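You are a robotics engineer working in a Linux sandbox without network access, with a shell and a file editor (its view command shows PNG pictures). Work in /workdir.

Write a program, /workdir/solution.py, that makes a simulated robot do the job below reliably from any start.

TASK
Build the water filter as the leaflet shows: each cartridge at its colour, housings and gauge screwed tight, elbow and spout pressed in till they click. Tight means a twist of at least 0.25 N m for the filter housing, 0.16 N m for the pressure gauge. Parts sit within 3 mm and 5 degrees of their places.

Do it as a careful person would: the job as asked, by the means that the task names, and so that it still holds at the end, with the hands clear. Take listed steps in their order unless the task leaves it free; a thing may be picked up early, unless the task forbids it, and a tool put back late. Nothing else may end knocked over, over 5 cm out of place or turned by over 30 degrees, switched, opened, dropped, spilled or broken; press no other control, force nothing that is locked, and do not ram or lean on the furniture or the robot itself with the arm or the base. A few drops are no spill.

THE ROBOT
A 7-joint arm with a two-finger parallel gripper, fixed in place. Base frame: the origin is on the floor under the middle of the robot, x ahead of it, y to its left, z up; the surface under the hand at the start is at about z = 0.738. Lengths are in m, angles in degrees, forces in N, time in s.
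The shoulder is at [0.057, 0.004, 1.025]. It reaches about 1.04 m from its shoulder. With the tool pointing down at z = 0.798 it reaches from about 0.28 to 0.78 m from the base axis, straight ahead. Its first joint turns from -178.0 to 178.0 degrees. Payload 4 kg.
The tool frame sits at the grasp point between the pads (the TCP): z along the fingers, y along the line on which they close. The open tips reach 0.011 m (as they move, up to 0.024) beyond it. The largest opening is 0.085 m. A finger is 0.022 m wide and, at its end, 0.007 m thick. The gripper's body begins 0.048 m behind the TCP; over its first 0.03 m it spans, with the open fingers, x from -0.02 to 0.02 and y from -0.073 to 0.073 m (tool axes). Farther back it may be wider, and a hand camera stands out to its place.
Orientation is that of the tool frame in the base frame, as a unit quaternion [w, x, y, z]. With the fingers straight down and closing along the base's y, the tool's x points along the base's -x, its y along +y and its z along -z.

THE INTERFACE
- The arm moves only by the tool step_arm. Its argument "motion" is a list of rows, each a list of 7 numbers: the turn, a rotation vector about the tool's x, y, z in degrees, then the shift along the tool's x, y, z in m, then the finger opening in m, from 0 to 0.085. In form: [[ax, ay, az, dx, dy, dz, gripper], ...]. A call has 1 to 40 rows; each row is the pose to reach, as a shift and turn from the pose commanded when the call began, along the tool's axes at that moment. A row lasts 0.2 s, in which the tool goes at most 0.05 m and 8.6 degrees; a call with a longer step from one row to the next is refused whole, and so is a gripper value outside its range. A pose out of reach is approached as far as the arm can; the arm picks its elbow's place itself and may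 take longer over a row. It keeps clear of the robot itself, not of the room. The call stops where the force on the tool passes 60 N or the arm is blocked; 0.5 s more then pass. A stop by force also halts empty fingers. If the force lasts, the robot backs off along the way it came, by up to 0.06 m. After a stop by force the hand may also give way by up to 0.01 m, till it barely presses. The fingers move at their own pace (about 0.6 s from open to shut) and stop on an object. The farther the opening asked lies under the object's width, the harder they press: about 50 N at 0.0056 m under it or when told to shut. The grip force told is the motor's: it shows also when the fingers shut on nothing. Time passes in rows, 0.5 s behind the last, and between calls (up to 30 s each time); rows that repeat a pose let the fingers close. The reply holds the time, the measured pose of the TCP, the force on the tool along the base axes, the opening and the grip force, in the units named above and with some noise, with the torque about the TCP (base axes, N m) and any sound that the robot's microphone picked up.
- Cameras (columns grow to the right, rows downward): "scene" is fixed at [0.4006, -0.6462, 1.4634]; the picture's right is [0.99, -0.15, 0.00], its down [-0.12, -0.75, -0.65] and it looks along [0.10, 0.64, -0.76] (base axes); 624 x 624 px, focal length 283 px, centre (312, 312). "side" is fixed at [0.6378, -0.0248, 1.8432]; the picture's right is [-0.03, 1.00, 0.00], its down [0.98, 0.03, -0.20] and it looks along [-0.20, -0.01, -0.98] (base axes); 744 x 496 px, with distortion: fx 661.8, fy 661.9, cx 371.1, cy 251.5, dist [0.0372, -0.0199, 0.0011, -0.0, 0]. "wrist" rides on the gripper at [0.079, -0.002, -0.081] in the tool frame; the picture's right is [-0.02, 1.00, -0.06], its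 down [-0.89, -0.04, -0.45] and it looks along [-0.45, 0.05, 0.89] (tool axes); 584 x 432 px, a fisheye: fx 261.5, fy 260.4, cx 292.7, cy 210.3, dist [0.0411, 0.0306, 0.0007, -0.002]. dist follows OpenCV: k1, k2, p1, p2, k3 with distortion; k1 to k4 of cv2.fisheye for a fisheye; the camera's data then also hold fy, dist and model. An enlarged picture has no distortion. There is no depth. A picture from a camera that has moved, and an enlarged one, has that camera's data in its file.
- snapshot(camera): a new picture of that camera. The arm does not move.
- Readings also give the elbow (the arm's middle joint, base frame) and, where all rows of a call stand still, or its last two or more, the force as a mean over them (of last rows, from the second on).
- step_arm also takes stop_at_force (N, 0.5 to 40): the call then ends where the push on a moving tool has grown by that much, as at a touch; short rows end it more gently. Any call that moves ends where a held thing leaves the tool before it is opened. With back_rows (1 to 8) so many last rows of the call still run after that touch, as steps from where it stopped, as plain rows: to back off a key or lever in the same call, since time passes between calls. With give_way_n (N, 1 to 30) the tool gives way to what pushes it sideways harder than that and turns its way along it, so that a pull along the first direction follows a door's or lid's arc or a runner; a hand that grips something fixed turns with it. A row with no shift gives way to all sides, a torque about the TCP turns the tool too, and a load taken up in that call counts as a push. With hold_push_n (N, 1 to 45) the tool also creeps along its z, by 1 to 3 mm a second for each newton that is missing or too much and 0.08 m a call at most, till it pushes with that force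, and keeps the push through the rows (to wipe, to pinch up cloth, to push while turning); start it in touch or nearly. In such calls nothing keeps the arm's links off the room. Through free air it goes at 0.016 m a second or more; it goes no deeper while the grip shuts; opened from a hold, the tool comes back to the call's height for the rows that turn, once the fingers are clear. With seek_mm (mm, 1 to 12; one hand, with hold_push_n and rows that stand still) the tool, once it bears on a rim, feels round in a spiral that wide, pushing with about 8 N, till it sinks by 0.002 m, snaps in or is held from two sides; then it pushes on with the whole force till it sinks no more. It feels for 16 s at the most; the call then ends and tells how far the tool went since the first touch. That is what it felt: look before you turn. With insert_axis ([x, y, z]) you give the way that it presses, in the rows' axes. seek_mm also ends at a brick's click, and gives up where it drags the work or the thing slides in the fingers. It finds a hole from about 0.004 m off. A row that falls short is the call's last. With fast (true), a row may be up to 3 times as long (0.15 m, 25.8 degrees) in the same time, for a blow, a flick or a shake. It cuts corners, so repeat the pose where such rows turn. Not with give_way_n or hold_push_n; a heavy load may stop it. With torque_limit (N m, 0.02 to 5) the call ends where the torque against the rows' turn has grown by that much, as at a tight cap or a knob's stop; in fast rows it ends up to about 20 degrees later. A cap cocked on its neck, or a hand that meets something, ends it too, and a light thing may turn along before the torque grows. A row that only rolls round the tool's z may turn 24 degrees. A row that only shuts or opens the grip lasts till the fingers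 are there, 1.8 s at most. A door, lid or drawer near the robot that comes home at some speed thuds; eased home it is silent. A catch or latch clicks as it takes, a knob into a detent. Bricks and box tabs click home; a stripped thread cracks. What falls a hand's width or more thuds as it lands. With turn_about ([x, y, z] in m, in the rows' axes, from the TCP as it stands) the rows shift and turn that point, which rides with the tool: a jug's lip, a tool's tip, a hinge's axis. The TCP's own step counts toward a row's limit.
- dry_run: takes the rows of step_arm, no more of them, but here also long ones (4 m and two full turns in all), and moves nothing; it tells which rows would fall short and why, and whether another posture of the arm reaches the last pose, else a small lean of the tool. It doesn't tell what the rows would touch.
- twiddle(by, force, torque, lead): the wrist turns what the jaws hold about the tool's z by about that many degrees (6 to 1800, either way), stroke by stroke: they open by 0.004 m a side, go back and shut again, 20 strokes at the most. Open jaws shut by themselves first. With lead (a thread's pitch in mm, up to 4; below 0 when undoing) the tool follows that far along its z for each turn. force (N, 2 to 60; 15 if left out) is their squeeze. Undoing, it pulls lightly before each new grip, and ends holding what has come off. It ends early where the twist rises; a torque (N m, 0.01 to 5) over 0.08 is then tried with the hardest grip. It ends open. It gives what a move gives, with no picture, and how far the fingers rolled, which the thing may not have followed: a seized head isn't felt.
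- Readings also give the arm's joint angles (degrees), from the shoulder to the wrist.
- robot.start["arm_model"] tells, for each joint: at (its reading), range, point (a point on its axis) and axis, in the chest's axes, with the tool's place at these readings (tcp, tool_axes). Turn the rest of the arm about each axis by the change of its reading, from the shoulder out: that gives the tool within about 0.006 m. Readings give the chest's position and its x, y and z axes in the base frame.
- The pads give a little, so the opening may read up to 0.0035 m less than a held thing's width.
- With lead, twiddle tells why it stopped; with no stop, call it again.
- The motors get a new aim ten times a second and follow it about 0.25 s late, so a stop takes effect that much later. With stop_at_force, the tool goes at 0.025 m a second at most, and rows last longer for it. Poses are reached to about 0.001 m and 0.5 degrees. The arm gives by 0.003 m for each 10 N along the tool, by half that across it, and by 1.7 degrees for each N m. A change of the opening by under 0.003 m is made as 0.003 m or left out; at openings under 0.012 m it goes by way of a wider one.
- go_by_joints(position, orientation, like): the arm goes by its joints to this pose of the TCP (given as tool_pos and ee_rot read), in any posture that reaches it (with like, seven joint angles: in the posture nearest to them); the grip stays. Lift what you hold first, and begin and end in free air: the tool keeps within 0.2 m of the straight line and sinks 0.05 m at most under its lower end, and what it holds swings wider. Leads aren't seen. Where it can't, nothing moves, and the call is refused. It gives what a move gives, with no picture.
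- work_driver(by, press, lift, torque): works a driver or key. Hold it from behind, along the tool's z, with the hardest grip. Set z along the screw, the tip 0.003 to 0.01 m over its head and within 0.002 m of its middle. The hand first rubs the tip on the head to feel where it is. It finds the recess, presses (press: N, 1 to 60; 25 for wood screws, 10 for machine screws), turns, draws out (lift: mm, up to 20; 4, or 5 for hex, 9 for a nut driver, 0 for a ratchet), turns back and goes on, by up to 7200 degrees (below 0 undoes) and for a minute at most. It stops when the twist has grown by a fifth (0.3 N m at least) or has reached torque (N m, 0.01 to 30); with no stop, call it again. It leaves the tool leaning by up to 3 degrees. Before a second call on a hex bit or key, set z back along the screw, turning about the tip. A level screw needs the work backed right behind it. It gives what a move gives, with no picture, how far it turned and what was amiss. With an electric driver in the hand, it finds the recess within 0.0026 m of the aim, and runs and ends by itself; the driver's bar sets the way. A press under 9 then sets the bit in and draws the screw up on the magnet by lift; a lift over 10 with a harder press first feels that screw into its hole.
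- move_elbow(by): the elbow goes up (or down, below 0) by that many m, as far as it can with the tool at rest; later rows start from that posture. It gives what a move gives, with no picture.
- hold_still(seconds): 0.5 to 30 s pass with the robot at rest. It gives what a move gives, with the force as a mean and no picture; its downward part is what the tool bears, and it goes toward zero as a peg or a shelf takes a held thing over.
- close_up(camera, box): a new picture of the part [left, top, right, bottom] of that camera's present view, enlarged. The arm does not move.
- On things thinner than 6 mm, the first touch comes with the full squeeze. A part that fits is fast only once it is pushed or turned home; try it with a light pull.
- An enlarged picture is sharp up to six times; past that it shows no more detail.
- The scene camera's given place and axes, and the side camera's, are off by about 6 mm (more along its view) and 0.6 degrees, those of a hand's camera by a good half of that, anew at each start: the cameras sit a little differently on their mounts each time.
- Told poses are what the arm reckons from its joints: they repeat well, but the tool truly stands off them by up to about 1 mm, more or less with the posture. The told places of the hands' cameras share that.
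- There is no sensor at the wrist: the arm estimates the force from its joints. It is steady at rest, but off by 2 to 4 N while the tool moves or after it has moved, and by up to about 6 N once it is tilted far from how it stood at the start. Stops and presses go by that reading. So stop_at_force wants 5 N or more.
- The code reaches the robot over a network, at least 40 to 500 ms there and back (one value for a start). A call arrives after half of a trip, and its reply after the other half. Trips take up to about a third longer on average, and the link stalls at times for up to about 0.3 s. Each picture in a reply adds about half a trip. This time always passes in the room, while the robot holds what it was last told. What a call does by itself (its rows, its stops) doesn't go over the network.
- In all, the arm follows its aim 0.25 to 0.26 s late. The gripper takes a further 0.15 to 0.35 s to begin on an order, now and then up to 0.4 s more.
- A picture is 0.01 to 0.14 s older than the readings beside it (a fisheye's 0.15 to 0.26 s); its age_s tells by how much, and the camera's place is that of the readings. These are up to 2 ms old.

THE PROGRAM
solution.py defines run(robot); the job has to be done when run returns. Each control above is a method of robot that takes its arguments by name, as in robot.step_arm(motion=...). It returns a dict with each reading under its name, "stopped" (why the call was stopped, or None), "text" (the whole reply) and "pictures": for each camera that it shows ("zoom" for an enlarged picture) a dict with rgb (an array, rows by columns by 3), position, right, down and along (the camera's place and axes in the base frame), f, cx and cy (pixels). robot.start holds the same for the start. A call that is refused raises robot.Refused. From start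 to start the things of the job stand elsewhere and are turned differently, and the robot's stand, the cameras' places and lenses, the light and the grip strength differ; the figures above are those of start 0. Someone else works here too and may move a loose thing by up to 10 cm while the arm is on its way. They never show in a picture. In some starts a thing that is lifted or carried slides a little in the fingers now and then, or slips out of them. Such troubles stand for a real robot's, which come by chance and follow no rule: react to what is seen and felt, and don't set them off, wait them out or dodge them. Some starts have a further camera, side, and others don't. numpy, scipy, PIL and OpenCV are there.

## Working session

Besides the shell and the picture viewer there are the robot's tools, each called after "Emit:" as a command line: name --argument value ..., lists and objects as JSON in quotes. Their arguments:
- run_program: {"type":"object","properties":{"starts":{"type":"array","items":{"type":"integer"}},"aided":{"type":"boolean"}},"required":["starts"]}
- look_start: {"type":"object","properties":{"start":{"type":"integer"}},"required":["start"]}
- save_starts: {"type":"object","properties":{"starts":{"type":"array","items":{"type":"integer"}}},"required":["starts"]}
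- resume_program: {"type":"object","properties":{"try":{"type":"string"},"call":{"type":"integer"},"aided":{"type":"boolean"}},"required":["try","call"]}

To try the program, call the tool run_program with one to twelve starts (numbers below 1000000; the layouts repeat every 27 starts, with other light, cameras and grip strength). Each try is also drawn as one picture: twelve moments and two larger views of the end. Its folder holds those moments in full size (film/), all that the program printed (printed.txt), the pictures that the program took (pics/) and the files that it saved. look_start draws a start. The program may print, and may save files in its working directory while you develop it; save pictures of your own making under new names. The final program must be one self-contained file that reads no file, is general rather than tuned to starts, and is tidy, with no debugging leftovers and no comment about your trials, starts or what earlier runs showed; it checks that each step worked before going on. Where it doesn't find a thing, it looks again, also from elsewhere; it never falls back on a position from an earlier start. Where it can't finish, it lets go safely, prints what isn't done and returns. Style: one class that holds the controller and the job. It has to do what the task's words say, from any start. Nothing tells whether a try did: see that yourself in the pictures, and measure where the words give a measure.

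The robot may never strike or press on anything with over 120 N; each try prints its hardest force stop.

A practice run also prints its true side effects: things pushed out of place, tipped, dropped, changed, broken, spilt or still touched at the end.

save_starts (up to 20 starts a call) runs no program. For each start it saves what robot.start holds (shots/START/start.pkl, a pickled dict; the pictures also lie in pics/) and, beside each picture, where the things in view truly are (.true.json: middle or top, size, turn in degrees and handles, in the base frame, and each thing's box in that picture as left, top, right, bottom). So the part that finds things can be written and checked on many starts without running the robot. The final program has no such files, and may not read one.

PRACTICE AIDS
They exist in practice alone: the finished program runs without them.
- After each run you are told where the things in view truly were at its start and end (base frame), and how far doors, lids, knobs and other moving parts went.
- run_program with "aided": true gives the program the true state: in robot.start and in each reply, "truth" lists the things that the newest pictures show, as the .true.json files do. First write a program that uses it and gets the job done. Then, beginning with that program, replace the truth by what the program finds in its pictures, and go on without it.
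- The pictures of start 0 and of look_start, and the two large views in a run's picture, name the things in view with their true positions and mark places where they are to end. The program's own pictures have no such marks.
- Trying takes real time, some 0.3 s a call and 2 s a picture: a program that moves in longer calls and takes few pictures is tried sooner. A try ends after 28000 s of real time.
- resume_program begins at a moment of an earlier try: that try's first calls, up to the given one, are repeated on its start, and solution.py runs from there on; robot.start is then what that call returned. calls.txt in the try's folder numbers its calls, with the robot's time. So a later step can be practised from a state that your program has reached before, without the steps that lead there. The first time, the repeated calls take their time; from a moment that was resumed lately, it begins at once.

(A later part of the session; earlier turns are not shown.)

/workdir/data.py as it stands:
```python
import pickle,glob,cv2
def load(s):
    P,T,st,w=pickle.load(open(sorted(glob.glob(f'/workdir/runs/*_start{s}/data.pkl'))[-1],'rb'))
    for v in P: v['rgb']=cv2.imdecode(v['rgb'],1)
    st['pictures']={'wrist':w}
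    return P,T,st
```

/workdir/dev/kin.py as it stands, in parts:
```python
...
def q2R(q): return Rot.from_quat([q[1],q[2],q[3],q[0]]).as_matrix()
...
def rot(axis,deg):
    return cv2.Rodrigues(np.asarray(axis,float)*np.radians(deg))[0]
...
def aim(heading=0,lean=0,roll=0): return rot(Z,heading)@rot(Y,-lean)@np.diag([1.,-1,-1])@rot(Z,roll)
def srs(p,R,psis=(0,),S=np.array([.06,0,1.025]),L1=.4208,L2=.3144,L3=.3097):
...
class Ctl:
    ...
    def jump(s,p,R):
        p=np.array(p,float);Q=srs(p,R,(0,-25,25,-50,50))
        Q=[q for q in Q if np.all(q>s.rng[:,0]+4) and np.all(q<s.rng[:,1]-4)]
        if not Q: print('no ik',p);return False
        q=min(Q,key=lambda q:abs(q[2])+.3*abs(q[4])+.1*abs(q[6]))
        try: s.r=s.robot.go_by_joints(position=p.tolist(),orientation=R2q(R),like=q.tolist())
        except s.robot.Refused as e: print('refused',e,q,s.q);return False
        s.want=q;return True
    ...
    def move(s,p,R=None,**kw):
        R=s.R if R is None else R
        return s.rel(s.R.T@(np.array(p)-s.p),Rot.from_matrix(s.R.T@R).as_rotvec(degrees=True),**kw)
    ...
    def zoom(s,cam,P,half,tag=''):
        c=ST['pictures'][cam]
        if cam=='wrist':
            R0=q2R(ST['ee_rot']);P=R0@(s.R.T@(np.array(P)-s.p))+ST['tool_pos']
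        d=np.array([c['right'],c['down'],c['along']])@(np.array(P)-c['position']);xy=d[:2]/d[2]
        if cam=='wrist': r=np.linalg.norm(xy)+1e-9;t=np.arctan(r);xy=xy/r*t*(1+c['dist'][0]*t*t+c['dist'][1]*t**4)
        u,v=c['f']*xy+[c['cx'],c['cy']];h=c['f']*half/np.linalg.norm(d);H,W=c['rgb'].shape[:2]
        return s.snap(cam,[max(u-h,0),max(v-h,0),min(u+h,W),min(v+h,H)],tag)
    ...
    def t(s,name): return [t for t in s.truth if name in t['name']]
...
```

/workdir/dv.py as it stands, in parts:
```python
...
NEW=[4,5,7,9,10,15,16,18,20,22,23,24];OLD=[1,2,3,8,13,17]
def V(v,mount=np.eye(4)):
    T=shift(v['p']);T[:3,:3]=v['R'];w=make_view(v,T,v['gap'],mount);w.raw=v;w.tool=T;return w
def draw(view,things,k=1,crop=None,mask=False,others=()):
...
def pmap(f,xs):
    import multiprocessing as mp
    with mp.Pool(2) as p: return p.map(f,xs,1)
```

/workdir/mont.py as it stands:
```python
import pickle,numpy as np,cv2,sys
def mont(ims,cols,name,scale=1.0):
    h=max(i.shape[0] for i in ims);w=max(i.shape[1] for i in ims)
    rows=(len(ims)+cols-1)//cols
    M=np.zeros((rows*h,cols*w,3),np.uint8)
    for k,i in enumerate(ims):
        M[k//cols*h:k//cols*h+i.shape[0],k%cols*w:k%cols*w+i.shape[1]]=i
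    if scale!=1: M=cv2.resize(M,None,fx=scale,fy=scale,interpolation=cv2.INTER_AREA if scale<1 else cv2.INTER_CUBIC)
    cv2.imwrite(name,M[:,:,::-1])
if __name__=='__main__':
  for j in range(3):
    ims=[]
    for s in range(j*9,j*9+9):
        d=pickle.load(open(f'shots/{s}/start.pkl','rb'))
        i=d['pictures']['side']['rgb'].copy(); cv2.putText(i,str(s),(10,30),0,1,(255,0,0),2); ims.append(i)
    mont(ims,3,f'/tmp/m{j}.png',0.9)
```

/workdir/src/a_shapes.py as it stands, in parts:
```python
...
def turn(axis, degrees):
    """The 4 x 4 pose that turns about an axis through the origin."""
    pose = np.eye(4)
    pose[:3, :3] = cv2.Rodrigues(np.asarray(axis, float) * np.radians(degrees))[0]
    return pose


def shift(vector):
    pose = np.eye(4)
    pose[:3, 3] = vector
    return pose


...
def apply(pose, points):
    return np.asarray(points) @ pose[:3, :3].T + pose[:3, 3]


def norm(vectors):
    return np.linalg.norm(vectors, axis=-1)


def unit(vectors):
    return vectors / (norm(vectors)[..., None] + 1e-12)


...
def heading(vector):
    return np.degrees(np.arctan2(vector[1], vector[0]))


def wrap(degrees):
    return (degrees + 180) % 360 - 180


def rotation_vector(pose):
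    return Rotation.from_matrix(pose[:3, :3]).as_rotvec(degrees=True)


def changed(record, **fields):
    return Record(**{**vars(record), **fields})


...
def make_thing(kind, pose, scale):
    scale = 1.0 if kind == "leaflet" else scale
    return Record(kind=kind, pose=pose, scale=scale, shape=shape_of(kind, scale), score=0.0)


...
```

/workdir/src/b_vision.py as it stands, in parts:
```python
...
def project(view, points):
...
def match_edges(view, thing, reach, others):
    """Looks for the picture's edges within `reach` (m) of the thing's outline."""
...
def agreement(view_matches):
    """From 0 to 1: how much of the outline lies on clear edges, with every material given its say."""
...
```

View /tmp/a.png

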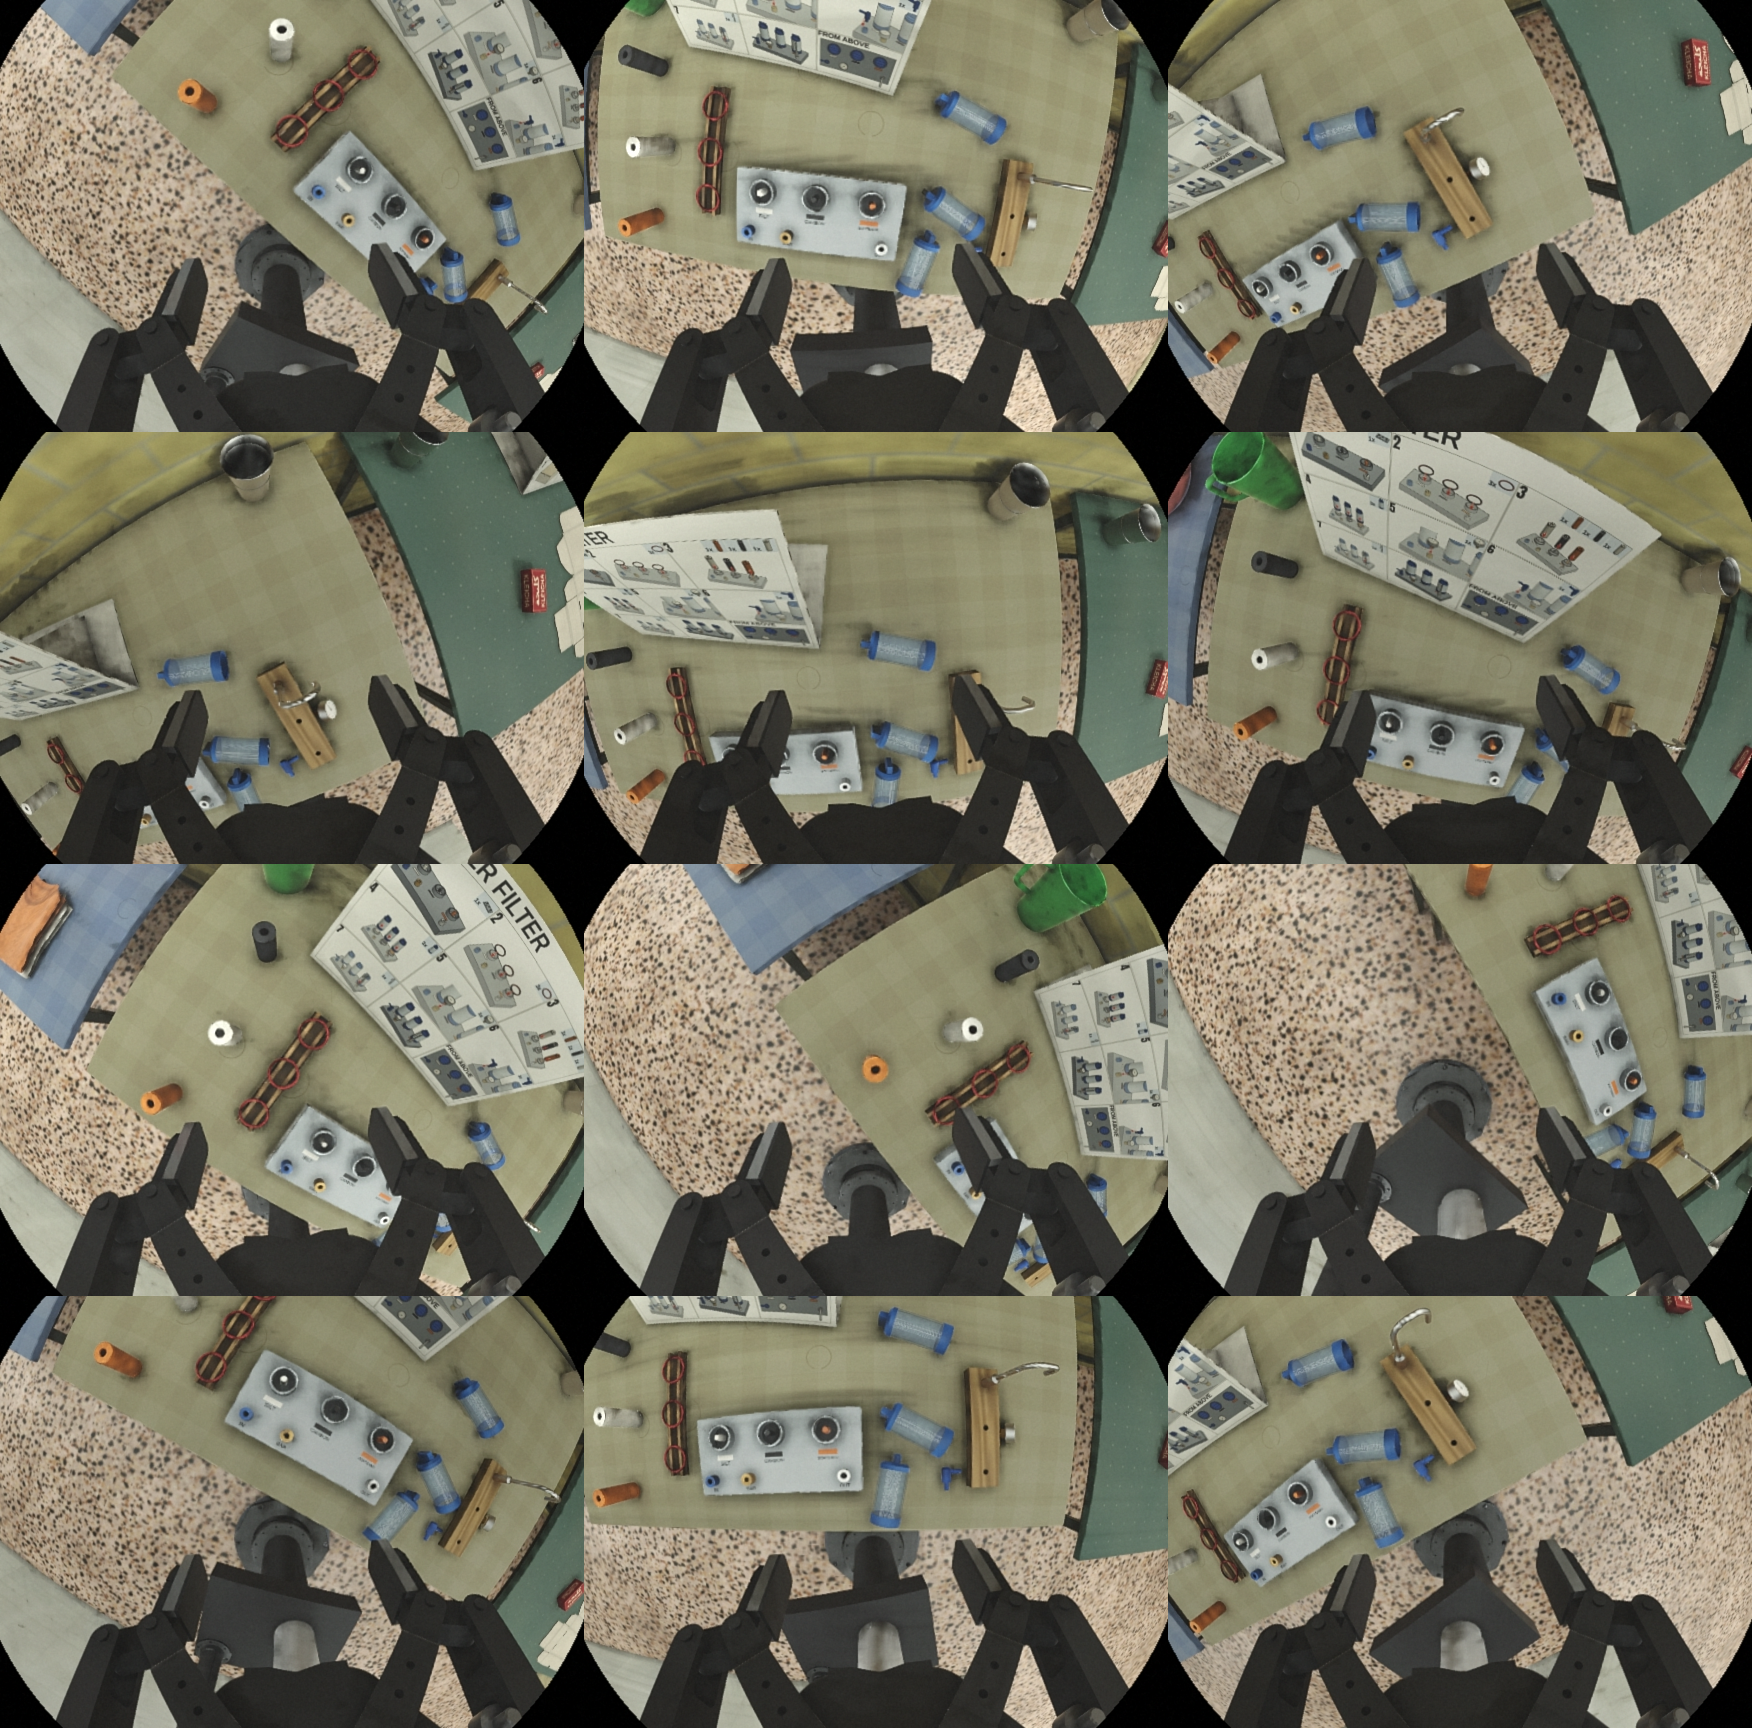

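```bash
cd /workdir && cat > py <<'E'
#!/bin/bash
rm -f /tmp/a.png /tmp/b.png
OPENBLAS_NUM_THREADS=1 OMP_NUM_THREADS=1 PYTHONPATH=$PYTHONPATH:/workdir exec python "$@"
E
chmod +x py
./py /tmp/t1.py
```

```text
4 [(0.65, 0.77), (0.52, 0.76), (0.68, 0.76), (0.55, 0.76), (0.25, 0.44), (0.25, 0.43), (0.24, 0.25), (0.21, 0.19)] err [-2.1  1.5 -1.6] -0.2 s 1.003 1.0187 1.012 0.7 [-7.6 -0.9  0.3] [-0.15 -0.26  0.71] t 0.4 0.8 0.3
5 [(0.64, 0.75), (0.48, 0.75), (0.58, 0.75), (0.65, 0.75), (0.26, 0.27), (0.24, 0.24), (0.23, 0.22), (0.26, 0.22)] err [ 0.3 -1.  -0.7] 1.1 s 1.017 1.0033 1.028 0.61 [-0.9 -1.4 -0.1] [ 0.44  0.08 -0.55] t 0.4 0.8 0.3
7 [(0.63, 0.72), (0.53, 0.71), (0.27, 0.42), (0.41, 0.37), (0.34, 0.25), (0.25, 0.23), (0.25, 0.22), (0.26, 0.22)] err [-0.7 -0.3 -0.7] 0.5 s 1.048 1.0694 1.062 0.69 [ 2.4  0.7 -0. ] [ 0.33 -0.14 -0.07] t 0.4 0.7 0.3
9 [(0.49, 0.75), (0.68, 0.74), (0.71, 0.74), (0.28, 0.44), (0.26, 0.43), (0.43, 0.37), (0.23, 0.2), (0.23, 0.19)] err [ 0.2 -0.  -1.3] -0.6 s 0.956 0.9616 0.963 0.68 [ 0.1  0.6 -0.3] [ 0.13  0.2  -0.14] t 0.4 0.8 0.3
15 [(0.62, 0.68), (0.55, 0.67), (0.31, 0.45), (0.5, 0.3), (0.44, 0.28), (0.28, 0.27), (0.29, 0.27), (0.29, 0.27)] err [ 0.8 -0.1 -2. ] 0.7 s 0.939 0.9565 0.947 0.65 [ 1.7  1.6 -3.8] [ 0.09 -0.54 -0.62] t 0.4 0.8 0.3
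10 [(0.48, 0.75), (0.64, 0.75), (0.71, 0.74), (0.3, 0.42), (0.38, 0.35), (0.31, 0.31), (0.24, 0.19), (0.23, 0.19)] err [-0.4 -0.8 -2. ] 0.1 s 1.056 1.0684 1.062 0.64 [-2.6  1.4  1.2] [-0.12 -0.25  0.19] t 0.4 0.8 0.3
16 [(0.45, 0.56), (0.55, 0.56), (0.39, 0.33), (0.33, 0.32), (0.24, 0.24), (0.19, 0.24), (0.2, 0.23), (0.23, 0.23)] err [-1.6 -1.3  2.7] 0.5 s 0.93 0.9291 0.966 0.7 [-1.8 -1.7 -0.1] [ 0.2  -0.32  0.12] t 0.4 0.8 0.3
18 [(0.63, 0.7), (0.6, 0.7), (0.54, 0.61), (0.47, 0.56), (0.27, 0.37), (0.26, 0.36), (0.27, 0.31), (0.24, 0.25)] err [-1.  -0.9  0.1] -0.3 s 0.936 0.935 0.941 0.67 [-1.7 -0.1  2.6] [ 0.19  0.02 -0.21] t 0.4 0.8 0.3
22 [(0.62, 0.71), (0.51, 0.7), (0.41, 0.7), (0.23, 0.41), (0.22, 0.4), (0.21, 0.22), (0.2, 0.22), (0.37, 0.21)] err [-0.6  0.3  0.6] 0.3 s 0.92 0.9242 0.928 0.68 [-3.  -1.  -1.3] [-0.01  0.06  0.52] t 0.4 0.8 0.3
20 [(0.61, 0.72), (0.51, 0.72), (0.7, 0.72), (0.43, 0.71), (0.26, 0.44), (0.24, 0.44), (0.28, 0.42), (0.21, 0.32)] err [ 0.9 -0.2 -1. ] 0.7 s 1.023 1.0297 1.019 0.63 [-2.7  2.4  0.9] [-0.17  0.05 -0.31] t 0.4 0.9 0.3
23 [(0.62, 0.67), (0.6, 0.67), (0.23, 0.4), (0.27, 0.4), (0.48, 0.34), (0.4, 0.29), (0.23, 0.26), (0.21, 0.24)] err [-1.6 -0.1  0.7] -0.9 s 1.037 1.039 1.05 0.66 [-1.5 -0.7  2. ] [ 0.26 -0.02  0.96] t 0.4 0.8 0.3
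24 [(0.68, 0.77), (0.64, 0.77), (0.56, 0.77), (0.57, 0.77), (0.25, 0.45), (0.27, 0.44), (0.23, 0.26), (0.27, 0.24)] err [-0.5  0.6  0.4] -0.6 s 0.995 0.9927 0.994 0.7 [-4.8  2.   1.6] [ 0.1  -0.13  0.  ] t 0.4 0.8 0.3
1 [(0.6, 0.74), (0.43, 0.74), (0.63, 0.74), (0.57, 0.74), (0.26, 0.42), (0.22, 0.24), (0.24, 0.23), (0.24, 0.22)] err [-1.1 -1.  -0.7] 0.5 s 1.034 1.0292 1.041 0.65 [-1.8  0.8 -0.1] [-0.38  0.17 -0.2 ] t 0.5 0.9 0.3
2 [(0.52, 0.76), (0.63, 0.76), (0.44, 0.76), (0.59, 0.76), (0.27, 0.43), (0.25, 0.43), (0.26, 0.4), (0.24, 0.25)] err [-0.9  0.7 -1. ] 0.9 s 0.962 0.9604 0.966 0.64 [3.6 2.1 2.7] [ 0.07 -0.12 -0.84] t 0.5 0.9 0.3
3 [(0.47, 0.74), (0.7, 0.74), (0.59, 0.74), (0.25, 0.43), (0.27, 0.43), (0.2, 0.43), (0.37, 0.37), (0.18, 0.2)] err [ 0.9 -0.7 -1. ] 0.1 s 1.06 1.0552 1.072 0.62 [ 1.3 -0.2  0.4] [0.45 0.22 0.13] t 0.5 1.0 0.3
8 [(0.56, 0.77), (0.52, 0.77), (0.66, 0.77), (0.6, 0.77), (0.23, 0.45), (0.24, 0.44), (0.22, 0.44), (0.27, 0.22)] err [ 0.2  0.  -0.8] -0.1 s 0.992 1.0021 0.997 0.7 [-6.5  0.1 -0.7] [ 0.1   0.04 -0.04] t 0.5 0.9 0.3
17 [(0.48, 0.74), (0.56, 0.74), (0.65, 0.74), (0.25, 0.42), (0.23, 0.41), (0.37, 0.32), (0.24, 0.26), (0.22, 0.25)] err [ 0.8 -0.6 -2.3] 0.4 s 0.941 0.9419 0.953 0.69 [-0.1  1.6  1.7] [ 0.43  0.1  -0.71] t 0.5 0.8 0.3
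13 [(0.52, 0.71), (0.66, 0.71), (0.57, 0.71), (0.51, 0.71), (0.24, 0.36), (0.23, 0.36), (0.21, 0.31), (0.23, 0.31)] err [-0.3 -0.7 -2.2] -0.8 s 0.986 0.9862 0.984 0.68 [-2.6  3.8  3.3] [0.36 0.36 0.02] t 0.5 0.9 0.3
```

View /tmp/a.png

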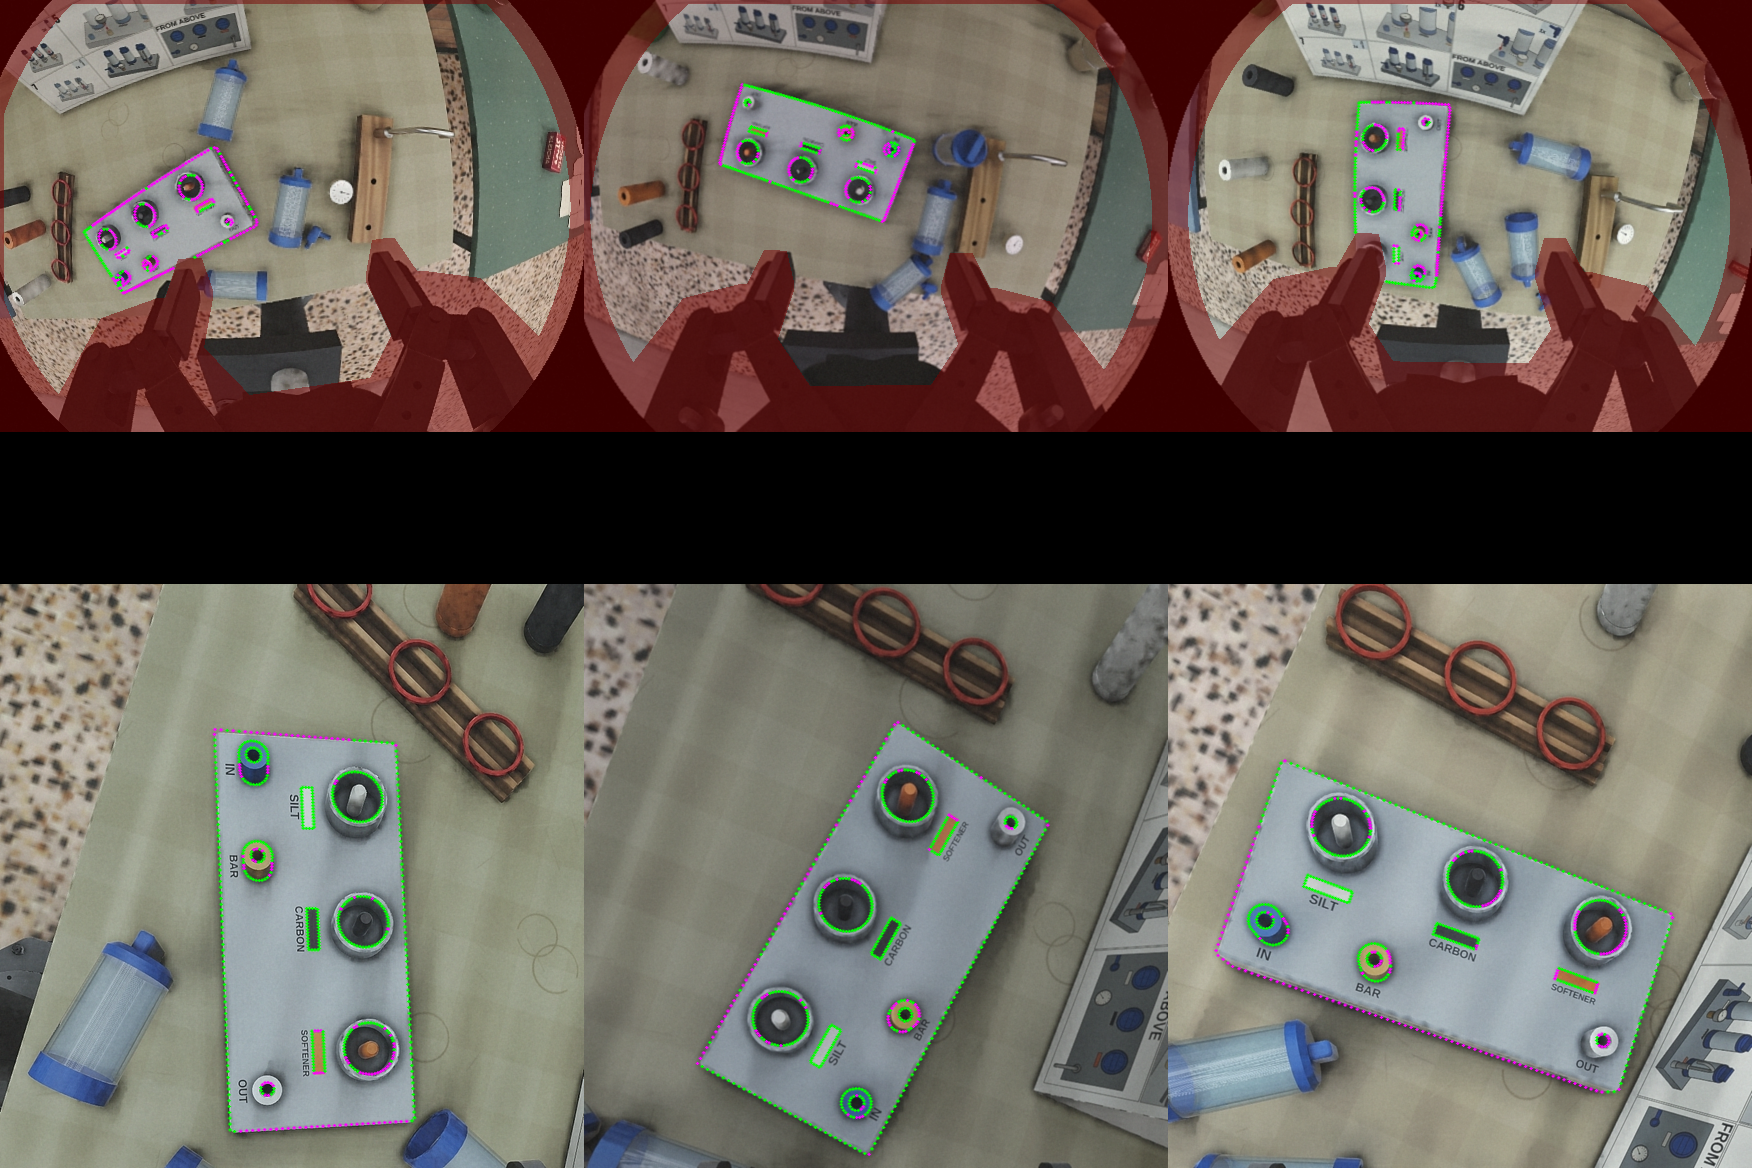

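```bash
cd /workdir && cat >> dv.py <<'E'
def cal(s):
    pose,sc,mount=pickle.load(open(f'/workdir/dev/cal{s}.pkl','rb'));return make_thing('base',pose,sc),mount
def solid_resid(views,t,reach=.002):
    """per solid: LS of offsets on (dx,dy,dz,grow) in the thing's frame, mm"""
    out={}
    for v in views:
        m=match_edges(v,t,reach,())
        if m is None: continue
        W=apply(t.pose,m.points);p=project(v,W)
        J=np.array([((project(v,W+t.pose[:3,k]*1e-4)-p)*m.normals).sum(1)*10 for k in range(3)]+[0*m.offset+.001/m.size]).T
        h=m.points@FACES.T;D=np.array([np.where(m.materials==str(mat),(h-pl).max(1),9) for pl,mat in zip(t.shape.planes,t.shape.materials)]);own=D.argmin(0)
        for k in set(own): out.setdefault(k,[]).append((np.c_[J,m.offset]*m.size*1e3)[(own==k)&(m.strength>.5)])
    return {k:np.vstack(v) for k,v in out.items()}
def rls(A,lam=.3):
    w=np.ones(len(A))
    for _ in range(15):
        x=np.linalg.solve(A[:,:4].T@(A[:,:4]*w[:,None])+lam*np.eye(4),A[:,:4].T@(w*A[:,4]));r=A[:,4]-A[:,:4]@x;w=1/(1+(r/.5)**2)**2
    return x.round(2),round(float(np.median(abs(r))),2),len(A)
E
cat > /tmp/t2.py <<'E'
from dv import *
def go(s):
    P,T,st=load(s);b,m=cal(s)
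    bv=[V(v,m) for v in P if v['tag']=='base']
    r=solid_resid(bv,b)
    sv=[V(v,m) for v in P if v['tag']=='survey'][:3]
    o=[fit([v],b,(3,3,3,0,0,1),(4,2,2)) for v in sv+bv]
    print(s,round(b.scale,3),[(t['name'][:6],round(max(t['size'])/n,3)) for t in T for k,n in(('base',.32),('white',.1),('block',.23),('spout',.157)) if k in t['name']],' '.join(str(((f.pose[:3,3]-b.pose[:3,3])*1e3).round(1)) for f in o))
    return r,draw(bv[0],[b])
S=NEW+OLD
R=pmap(go,S)
for k in sorted(R[0][0]): print(k,SHAPES['base'][k][0],rls(np.vstack([r[0][k] for r in R if k in r[0]])))
mont([R[S.index(s)][1] for s in (16,5,3)],3,'/tmp/a.png')
E
./py /tmp/t2.py
```

```text
4 1.019 [('filter', 1.012), ('white ', 1.01), ('swan-n', 1.013), ('fittin', 1.013)] [-1.6  0.3  0.2] [ 1.   5.7 -2.9] [5.1 1.7 1.2] [ 0.3  0.3 -0.6] [ 0.2 -0.7  1.2] [ 0.5 -0.1 -1. ] [-0.1 -0.  -0.4]
9 0.962 [('filter', 0.963), ('white ', 0.96), ('swan-n', 0.962), ('fittin', 0.961)] [-0.8 -1.1 -1. ] [-0.7  0.8 -2.4] [ 0.3  2.6 -1.5] [ 0.1  0.  -0.1] [-0.1 -0.1  0.4] [ 0.  -0.  -0.1] [-0.   0.  -0.1]
10 1.068 [('filter', 1.062), ('white ', 1.06), ('swan-n', 1.064), ('fittin', 1.065)] [-0.8 -0.1 -0.5] [ 0.4  4.2 -2.7] [ 3.  -0.3  0.5] [ 0.5  0.2 -0.5] [ 0.  -0.1  0.1] [-0.   0.2 -0.2] [ 0.  -0.1  0. ]
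18 0.935 [('filter', 0.941), ('white ', 0.94), ('swan-n', 0.943), ('fittin', 0.939)] [ 0.3  1.2 -1.6] [ 1.1  1.8 -3. ] [ 1.5 -2.8 -0. ] [-0.9 -0.2 -0.1] [ 0.1  0.8 -0.8] [ 0.2 -0.1  0.6] [ 0.1  0.  -0. ]
22 0.924 [('filter', 0.928), ('white ', 0.93), ('swan-n', 0.924), ('fittin', 0.926)] [ 2.5 -0.9 -1.4] [ 0.  -0.9  0.1] [-1.   1.8 -3.5] [ 0.1 -0.2 -0.1] [-0.3  0.2  0.4] [ 0.  -0.1  0.3] [-0.4  0.5  0.7]
24 0.993 [('filter', 0.994), ('white ', 0.99), ('swan-n', 0.994), ('fittin', 0.996)] [-0.4 -0.3 -0.6] [ 1.9  1.  -0.8] [ 4.6  1.3 -0.9] [ 0.2  0.2 -0.2] [-0.  -0.3  1.1] [ 0.1 -0.1 -0.3] [-0.1  0.   0.2]
2 0.96 [('filter', 0.966), ('white ', 0.96), ('swan-n', 0.962), ('fittin', 0.965)] [-2.3  2.8 -0.8] [-3.3  1.3 -3.4] [-0.   0.5 -1.5] [ 0.1 -0.2 -0.2] [-0.4  0.7 -0.8] [ 0.1 -0.2 -0.4] [0.1 0.3 0.2]
8 1.002 [('filter', 0.997), ('white ', 1.0), ('swan-n', 0.994), ('fittin', 0.996)] [-0.5 -1.   0.3] [ 1.7  3.5 -1.9] [ 1.7  1.4 -0.8] [-0.1 -0.1  0.8] [-0.2  0.5 -1. ] [ 0. -0. -0.] [-0.1  0.  -0.3]
17 0.942 [('filter', 0.953), ('white ', 0.95), ('swan-n', 0.949), ('fittin', 0.952)] [-3.7 -0.7 -1.1] [-3.  -2.2 -3.7] [-0.7 -1.  -2.2] [ 0.1 -0.3  0.2] [-0.3  0.4 -0.7] [-0.  -0.   0.1] [-0.1  0.2  0.7]
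0 plate (array([ 0.06,  0.05, -0.7 , -0.03]), 0.25, 14385)
7 hole (array([-0.32,  0.04, -0.12,  0.09]), 0.28, 3941)
8 hole (array([ 0.06,  0.04, -0.13,  0.14]), 0.25, 3803)
9 hole (array([0.39, 0.01, 0.14, 0.06]), 0.26, 3725)
10 label (array([-0.21,  0.  ,  0.5 ,  0.13]), 0.13, 2590)
11 label (array([ 0.1 , -0.02,  0.58, -0.05]), 0.13, 2490)
12 label (array([ 0.41, -0.02,  0.71, -0.04]), 0.15, 2428)
13 blue (array([-0.3 , -0.1 ,  0.88, -0.22]), 0.34, 2566)
14 brass (array([ 0.06, -0.09,  1.71,  0.07]), 0.37, 2479)
16 hole (array([-0.42, -0.19,  0.12, -0.18]), 0.32, 1128)
17 hole (array([-0.16, -0.14, -0.55,  0.02]), 0.3, 977)
18 hole (array([ 0.52, -0.12, -0.32, -0.01]), 0.26, 898)
```

View /tmp/a.png

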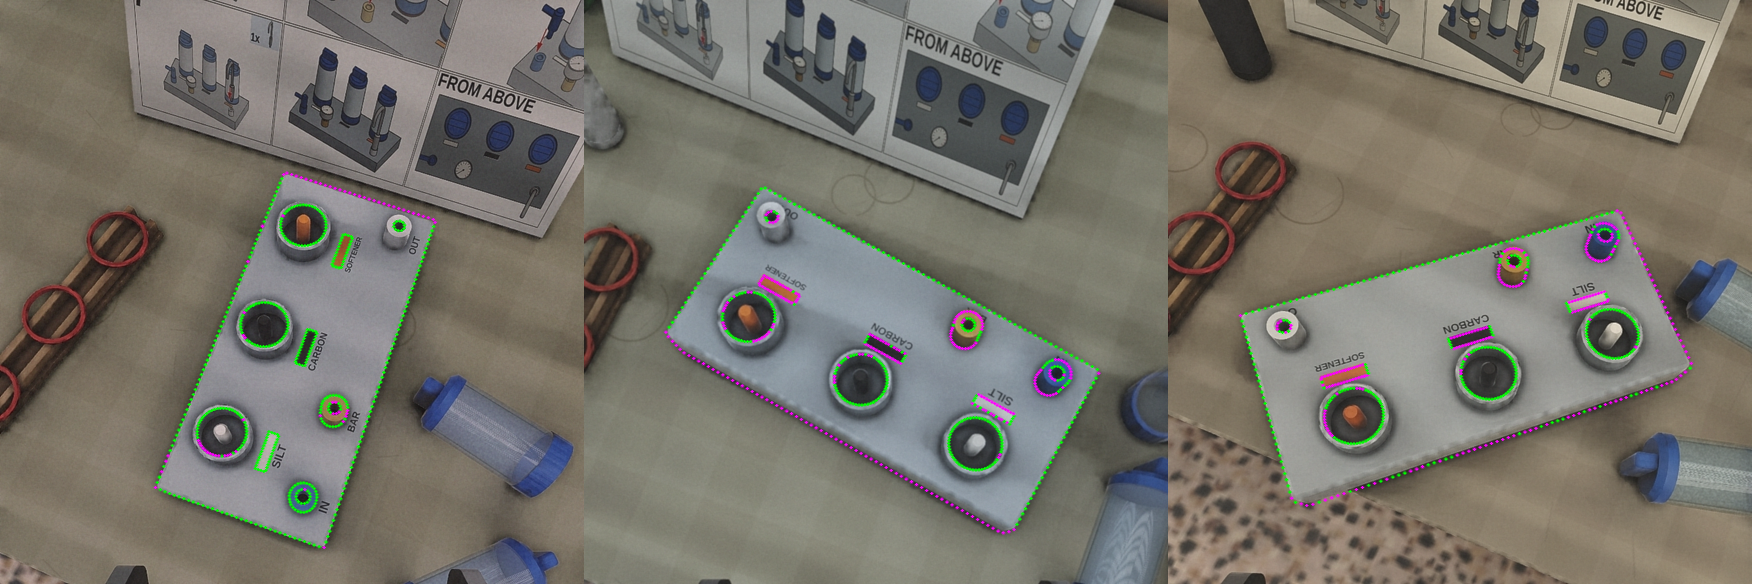

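```bash
cd /workdir && cat > /tmp/t3.py <<'E'
import dv
from dv import *
def project2(view, points):
    L=getattr(view,'L',np.zeros(8))
    local = (np.asarray(points) - view.pose[:3, 3]) @ view.pose[:3, :3]*[1+L[0],1+L[0],1]
    if view.fisheye is None:
        plane = local[..., :2] / np.maximum(local[..., 2:], 0.005)*(1+L[1])
    else:
        off_axis = np.arctan2(norm(local[..., :2]), local[..., 2]).clip(0, 1.6)[..., None]
        plane = unit(local[..., :2]) * off_axis * (np.polyval([*view.fisheye[::-1], 1], off_axis ** 2)+L[3]*off_axis**2)*(1+L[2])
    return (plane*[1,1+L[6]]+L[4:6]) * view.focal + view.centre
dv.project=project2
def go(s):
    P,T,st=load(s);b,m=cal(s);tb=[t for t in T if 'base' in t['name']][0]
    vs=[V(v) for v in P if v['tag'] in('base','survey')]
    out=f"{s} true {tb['size'][0]/.32:.3f}\n"
    for name,ls in(('none',[0]*8),('all',[.03,.03,.03,.02,.02,.02,.01,0]),('pre',[.03,0,0,0,0,0,0,0]),('post',[0,.03,.03,0,0,0,0,0])):
        sig=np.r_[.01,.01,.01,.3,.3,3,.03,.004,.004,.004,.5,.5,.5,ls];B=np.diag(sig)[sig>0];z=np.zeros(len(B))
        def un(z):
            x=z@B;return b.pose@shift(x[:3])@turn(x[3:6],1),b.scale*(1+x[6]),shift(x[7:10])@turn(x[10:13],1),x[13:]
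        for reach in(10,7,5,3,2,1.5,1,1):
            p,sc,mo,L=un(z);t=make_thing('base',p,sc)
            M=[(v,match_edges(changed(v,pose=v.pose@mo,L=L),t,reach*MM,())) for v in vs];M=[(v,q) for v,q in M if q]
            def res(z):
                p,s2,mo,L=un(z);return np.concatenate([(project2(changed(v,pose=v.pose@mo,L=L),apply(p,q.points*s2/sc))*q.normals).sum(1)-q.target for v,q in M])
            r=res(z);J=np.array([res(z+1e-3*e)-r for e in np.eye(len(z))]).T*1e3;sp=np.concatenate([q.offset*0+q.span for v,q in M]);tr=np.concatenate([q.strength for v,q in M]);d=0*z
            for w in(1,1,.6,.6,.4,.4,.4,.4):
                W=tr/(1+((r+J@d)/w/sp)**2)**2;d=-np.linalg.solve(J.T@(J*W[:,None])+np.eye(len(z)),J.T@(W*r)+z)
            z=z+d
        p,sc,mo,L=un(z)
        out+=f"   {name} s {sc:.3f} sc {agreement([q for v,q in M if v.fisheye is None]):.2f} {agreement([q for v,q in M if v.fisheye is not None]):.2f} {((p[:3,3]-[*tb['centre'][:2],tb['foot_top_z'][0]])*1e3).round(1)} {wrap(heading(p[:,0])-tb['yaw']):.1f} {(mo[:3,3]*1e3).round(1)} {rotation_vector(mo).round(2)} {(L*100).round(1)}\n"
    return out
print(''.join(pmap(go,[16,5,3,4,23,17])))
E
./py /tmp/t3.py
```

```text
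16 true 0.966
   none s 0.958 sc 0.69 0.71 [-1.5 -1.2  1.4] 0.4 [ -1.7   0.9 -12.1] [ 0.07 -0.36  0.28] [0. 0. 0. 0. 0. 0. 0. 0.]
   all s 0.956 sc 0.71 0.71 [-1.4 -1.1  2. ] 0.4 [-1.8  0.7 -2.8] [ 0.43 -0.26  0.3 ] [-1.5 -0.6 -0.5 -0.1  0.2 -0.6 -0.1  0. ]
   pre s 0.957 sc 0.70 0.71 [-1.4 -1.2  1.6] 0.4 [-1.8  1.2 -7.9] [ 0.12 -0.35  0.29] [-1.1  0.   0.   0.   0.   0.   0.   0. ]
   post s 0.957 sc 0.70 0.71 [-1.4 -1.2  1.7] 0.4 [-2.   1.  -8.1] [ 0.09 -0.33  0.29] [ 0.  -1.1 -0.8  0.   0.   0.   0.   0. ]
5 true 1.028
   none s 1.023 sc 0.59 0.70 [ 0.4 -0.9 -1.7] 0.4 [-0.8  0.1 -8.1] [ 0.26 -0.14  0.13] [0. 0. 0. 0. 0. 0. 0. 0.]
   all s 1.021 sc 0.61 0.69 [ 0.4 -0.9 -1.4] 0.4 [-1.1 -0.5 -2.9] [0.52 0.01 0.14] [ 0.1 -1.1 -1.1  0.1  0.2 -0.6 -0.   0. ]
   pre s 1.023 sc 0.60 0.69 [ 0.5 -0.9 -1.7] 0.4 [-0.7  0.6 -4. ] [ 0.34 -0.16  0.12] [-1.  0.  0.  0.  0.  0.  0.  0.]
   post s 1.022 sc 0.60 0.70 [ 0.5 -0.9 -1.8] 0.4 [-1.   0.5 -3.9] [ 0.33 -0.12  0.12] [ 0.  -0.9 -0.8  0.   0.   0.   0.   0. ]
3 true 1.072
   none s 1.067 sc 0.58 0.68 [ 0.7 -0.6 -1.8] 0.2 [ 3.  -1.4 -4.8] [0.11 0.04 0.01] [0. 0. 0. 0. 0. 0. 0. 0.]
   all s 1.066 sc 0.62 0.69 [ 0.9 -0.7 -1.5] 0.2 [ 0.8 -1.2 -1.6] [0.54 0.16 0.07] [ 1.  -1.6 -1.5 -0.2 -0.3 -0.7  0.   0. ]
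   pre s 1.067 sc 0.59 0.68 [ 0.8 -0.6 -1.8] 0.2 [ 3.  -1.2 -2.3] [0.14 0.05 0.01] [-0.6  0.   0.   0.   0.   0.   0.   0. ]
   post s 1.067 sc 0.60 0.68 [ 0.9 -0.6 -1.8] 0.2 [ 1.7 -0.7  1.8] [0.22 0.22 0.02] [ 0.  -1.6 -1.3  0.   0.   0.   0.   0. ]
4 true 1.012
   none s 1.009 sc 0.69 0.69 [-2.1  1.6 -1.2] 0.5 [-6.5 -2.2  3.4] [-0.17 -0.21 -0.04] [0. 0. 0. 0. 0. 0. 0. 0.]
   all s 1.008 sc 0.68 0.72 [-1.9  1.6 -1.3] 0.5 [-7.1 -2.   3.1] [ 0.07 -0.17 -0.01] [ 1.2 -0.7 -0.5 -0.8 -0.1 -0.3 -0.1  0. ]
   pre s 1.009 sc 0.69 0.69 [-2.1  1.6 -1.1] 0.5 [-6.4 -2.2  4.2] [-0.17 -0.22 -0.04] [-0.2  0.   0.   0.   0.   0.   0.   0. ]
   post s 1.008 sc 0.69 0.71 [-2.   1.6 -1.3] 0.5 [-6.6 -2.   6.9] [-0.12 -0.2  -0.04] [ 0.  -0.7 -0.7  0.   0.   0.   0.   0. ]
23 true 1.050
   none s 1.043 sc 0.62 0.62 [-1.2  0.  -0.6] -0.1 [ 0.9 -1.6  1. ] [ 0.11 -0.16  0.17] [0. 0. 0. 0. 0. 0. 0. 0.]
   all s 1.043 sc 0.64 0.64 [-1.3  0.1  0.2] -0.1 [ 0.9 -1.4  4.8] [ 0.09 -0.08  0.18] [-0.2 -0.9 -0.4 -0.3  0.2  0.  -0.3  0. ]
   pre s 1.043 sc 0.64 0.62 [-1.2  0.1 -0.3] -0.1 [ 0.9 -1.5  5.1] [ 0.11 -0.17  0.17] [-1.1  0.   0.   0.   0.   0.   0.   0. ]
   post s 1.044 sc 0.64 0.62 [-1.3  0.  -0. ] -0.1 [ 0.7 -1.5  5.2] [ 0.1  -0.14  0.17] [ 0.  -1.3 -0.9  0.   0.   0.   0.   0. ]
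17 true 0.953
   none s 0.945 sc 0.67 0.68 [ 0.7 -0.7 -2.1] -0.0 [ 0.8  1.2 -0.3] [ 0.35 -0.14 -0.29] [0. 0. 0. 0. 0. 0. 0. 0.]
   all s 0.944 sc 0.70 0.69 [ 0.8 -0.6 -2.2] 0.0 [-0.2  1.1  4.4] [ 0.4   0.23 -0.3 ] [-0.3 -0.6 -0.6 -0.4  0.4 -0.   0.   0. ]
   pre s 0.945 sc 0.69 0.68 [ 0.8 -0.6 -2. ] -0.1 [0.1 0.9 4.9] [ 0.31 -0.02 -0.27] [-1.3  0.   0.   0.   0.   0.   0.   0. ]
   post s 0.944 sc 0.70 0.69 [ 0.8 -0.6 -2.1] -0.0 [-0.7  1.1  5. ] [ 0.35  0.08 -0.28] [ 0.  -1.2 -1.2  0.   0.   0.   0.   0. ]
```

```bash
cd /workdir && cat > dev/e12.py <<'E'
def run(robot):
    c=Ctl(robot);st=robot.start;w=st['pictures']['wrist'];R0=q2R(st['ee_rot']);cam=R0.T@(w['position']-st['tool_pos'])
    globals()['ST']=st;T=list(st['truth'])
    def ok(p,R): return any(np.all(q>c.rng[:,0]+[4,116,4,15,4,4,4]) and np.all(q<c.rng[:,1]-4) for q in srs(p,R,(0,)))
    def look(P,az,off,roll,dist):
        A=aim(az,off,roll);R=A@rot(Y,10);p=P-dist*A[:,2]-R@cam
        if ok(p,R): return c.jump(p,R)
    try:
        c.move([.4,0,1.15]);c.jump([.4,0,1.15],aim(0))
        az=lambda P:np.degrees(np.arctan2(P[1],P[0]-.06))
        P=np.array([t for t in T if 'base' in t['name']][0]['centre'])
        for a,o,r,d in ((0,25,0,.4),(70,20,-20,.4),(0,15,160,.4),(-70,20,20,.4),(0,10,0,.27),(0,10,90,.27),(0,10,160,.27),(0,10,-90,.27),(50,35,50,.3),(-50,35,-50,.3),(0,10,0,.5)):
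            if look(P,az(P)+a,o,r,d):
                v=c.zoom('wrist',P,.19,'early');time.sleep(1.5);u=c.zoom('wrist',P,.19,'base');u['q']=c.q
                g=[cv2.cvtColor(x['rgb'],cv2.COLOR_RGB2GRAY).astype(np.float32) for x in(v,u)]
                print(np.round(cv2.phaseCorrelate(*g)[0],2),((v['position']-u['position'])*1e3).round(1),v['age_s'],end=' | ')
    finally:
        for v in c.pics: v['rgb']=cv2.imencode('.png',v['rgb'])[1]
        pickle.dump((c.pics,T,{k:v for k,v in st.items() if k!='pictures'},w),open('data2.pkl','wb'))
E
cat dev/kin.py dev/e12.py > solution.py
```

```text
(no output)
```

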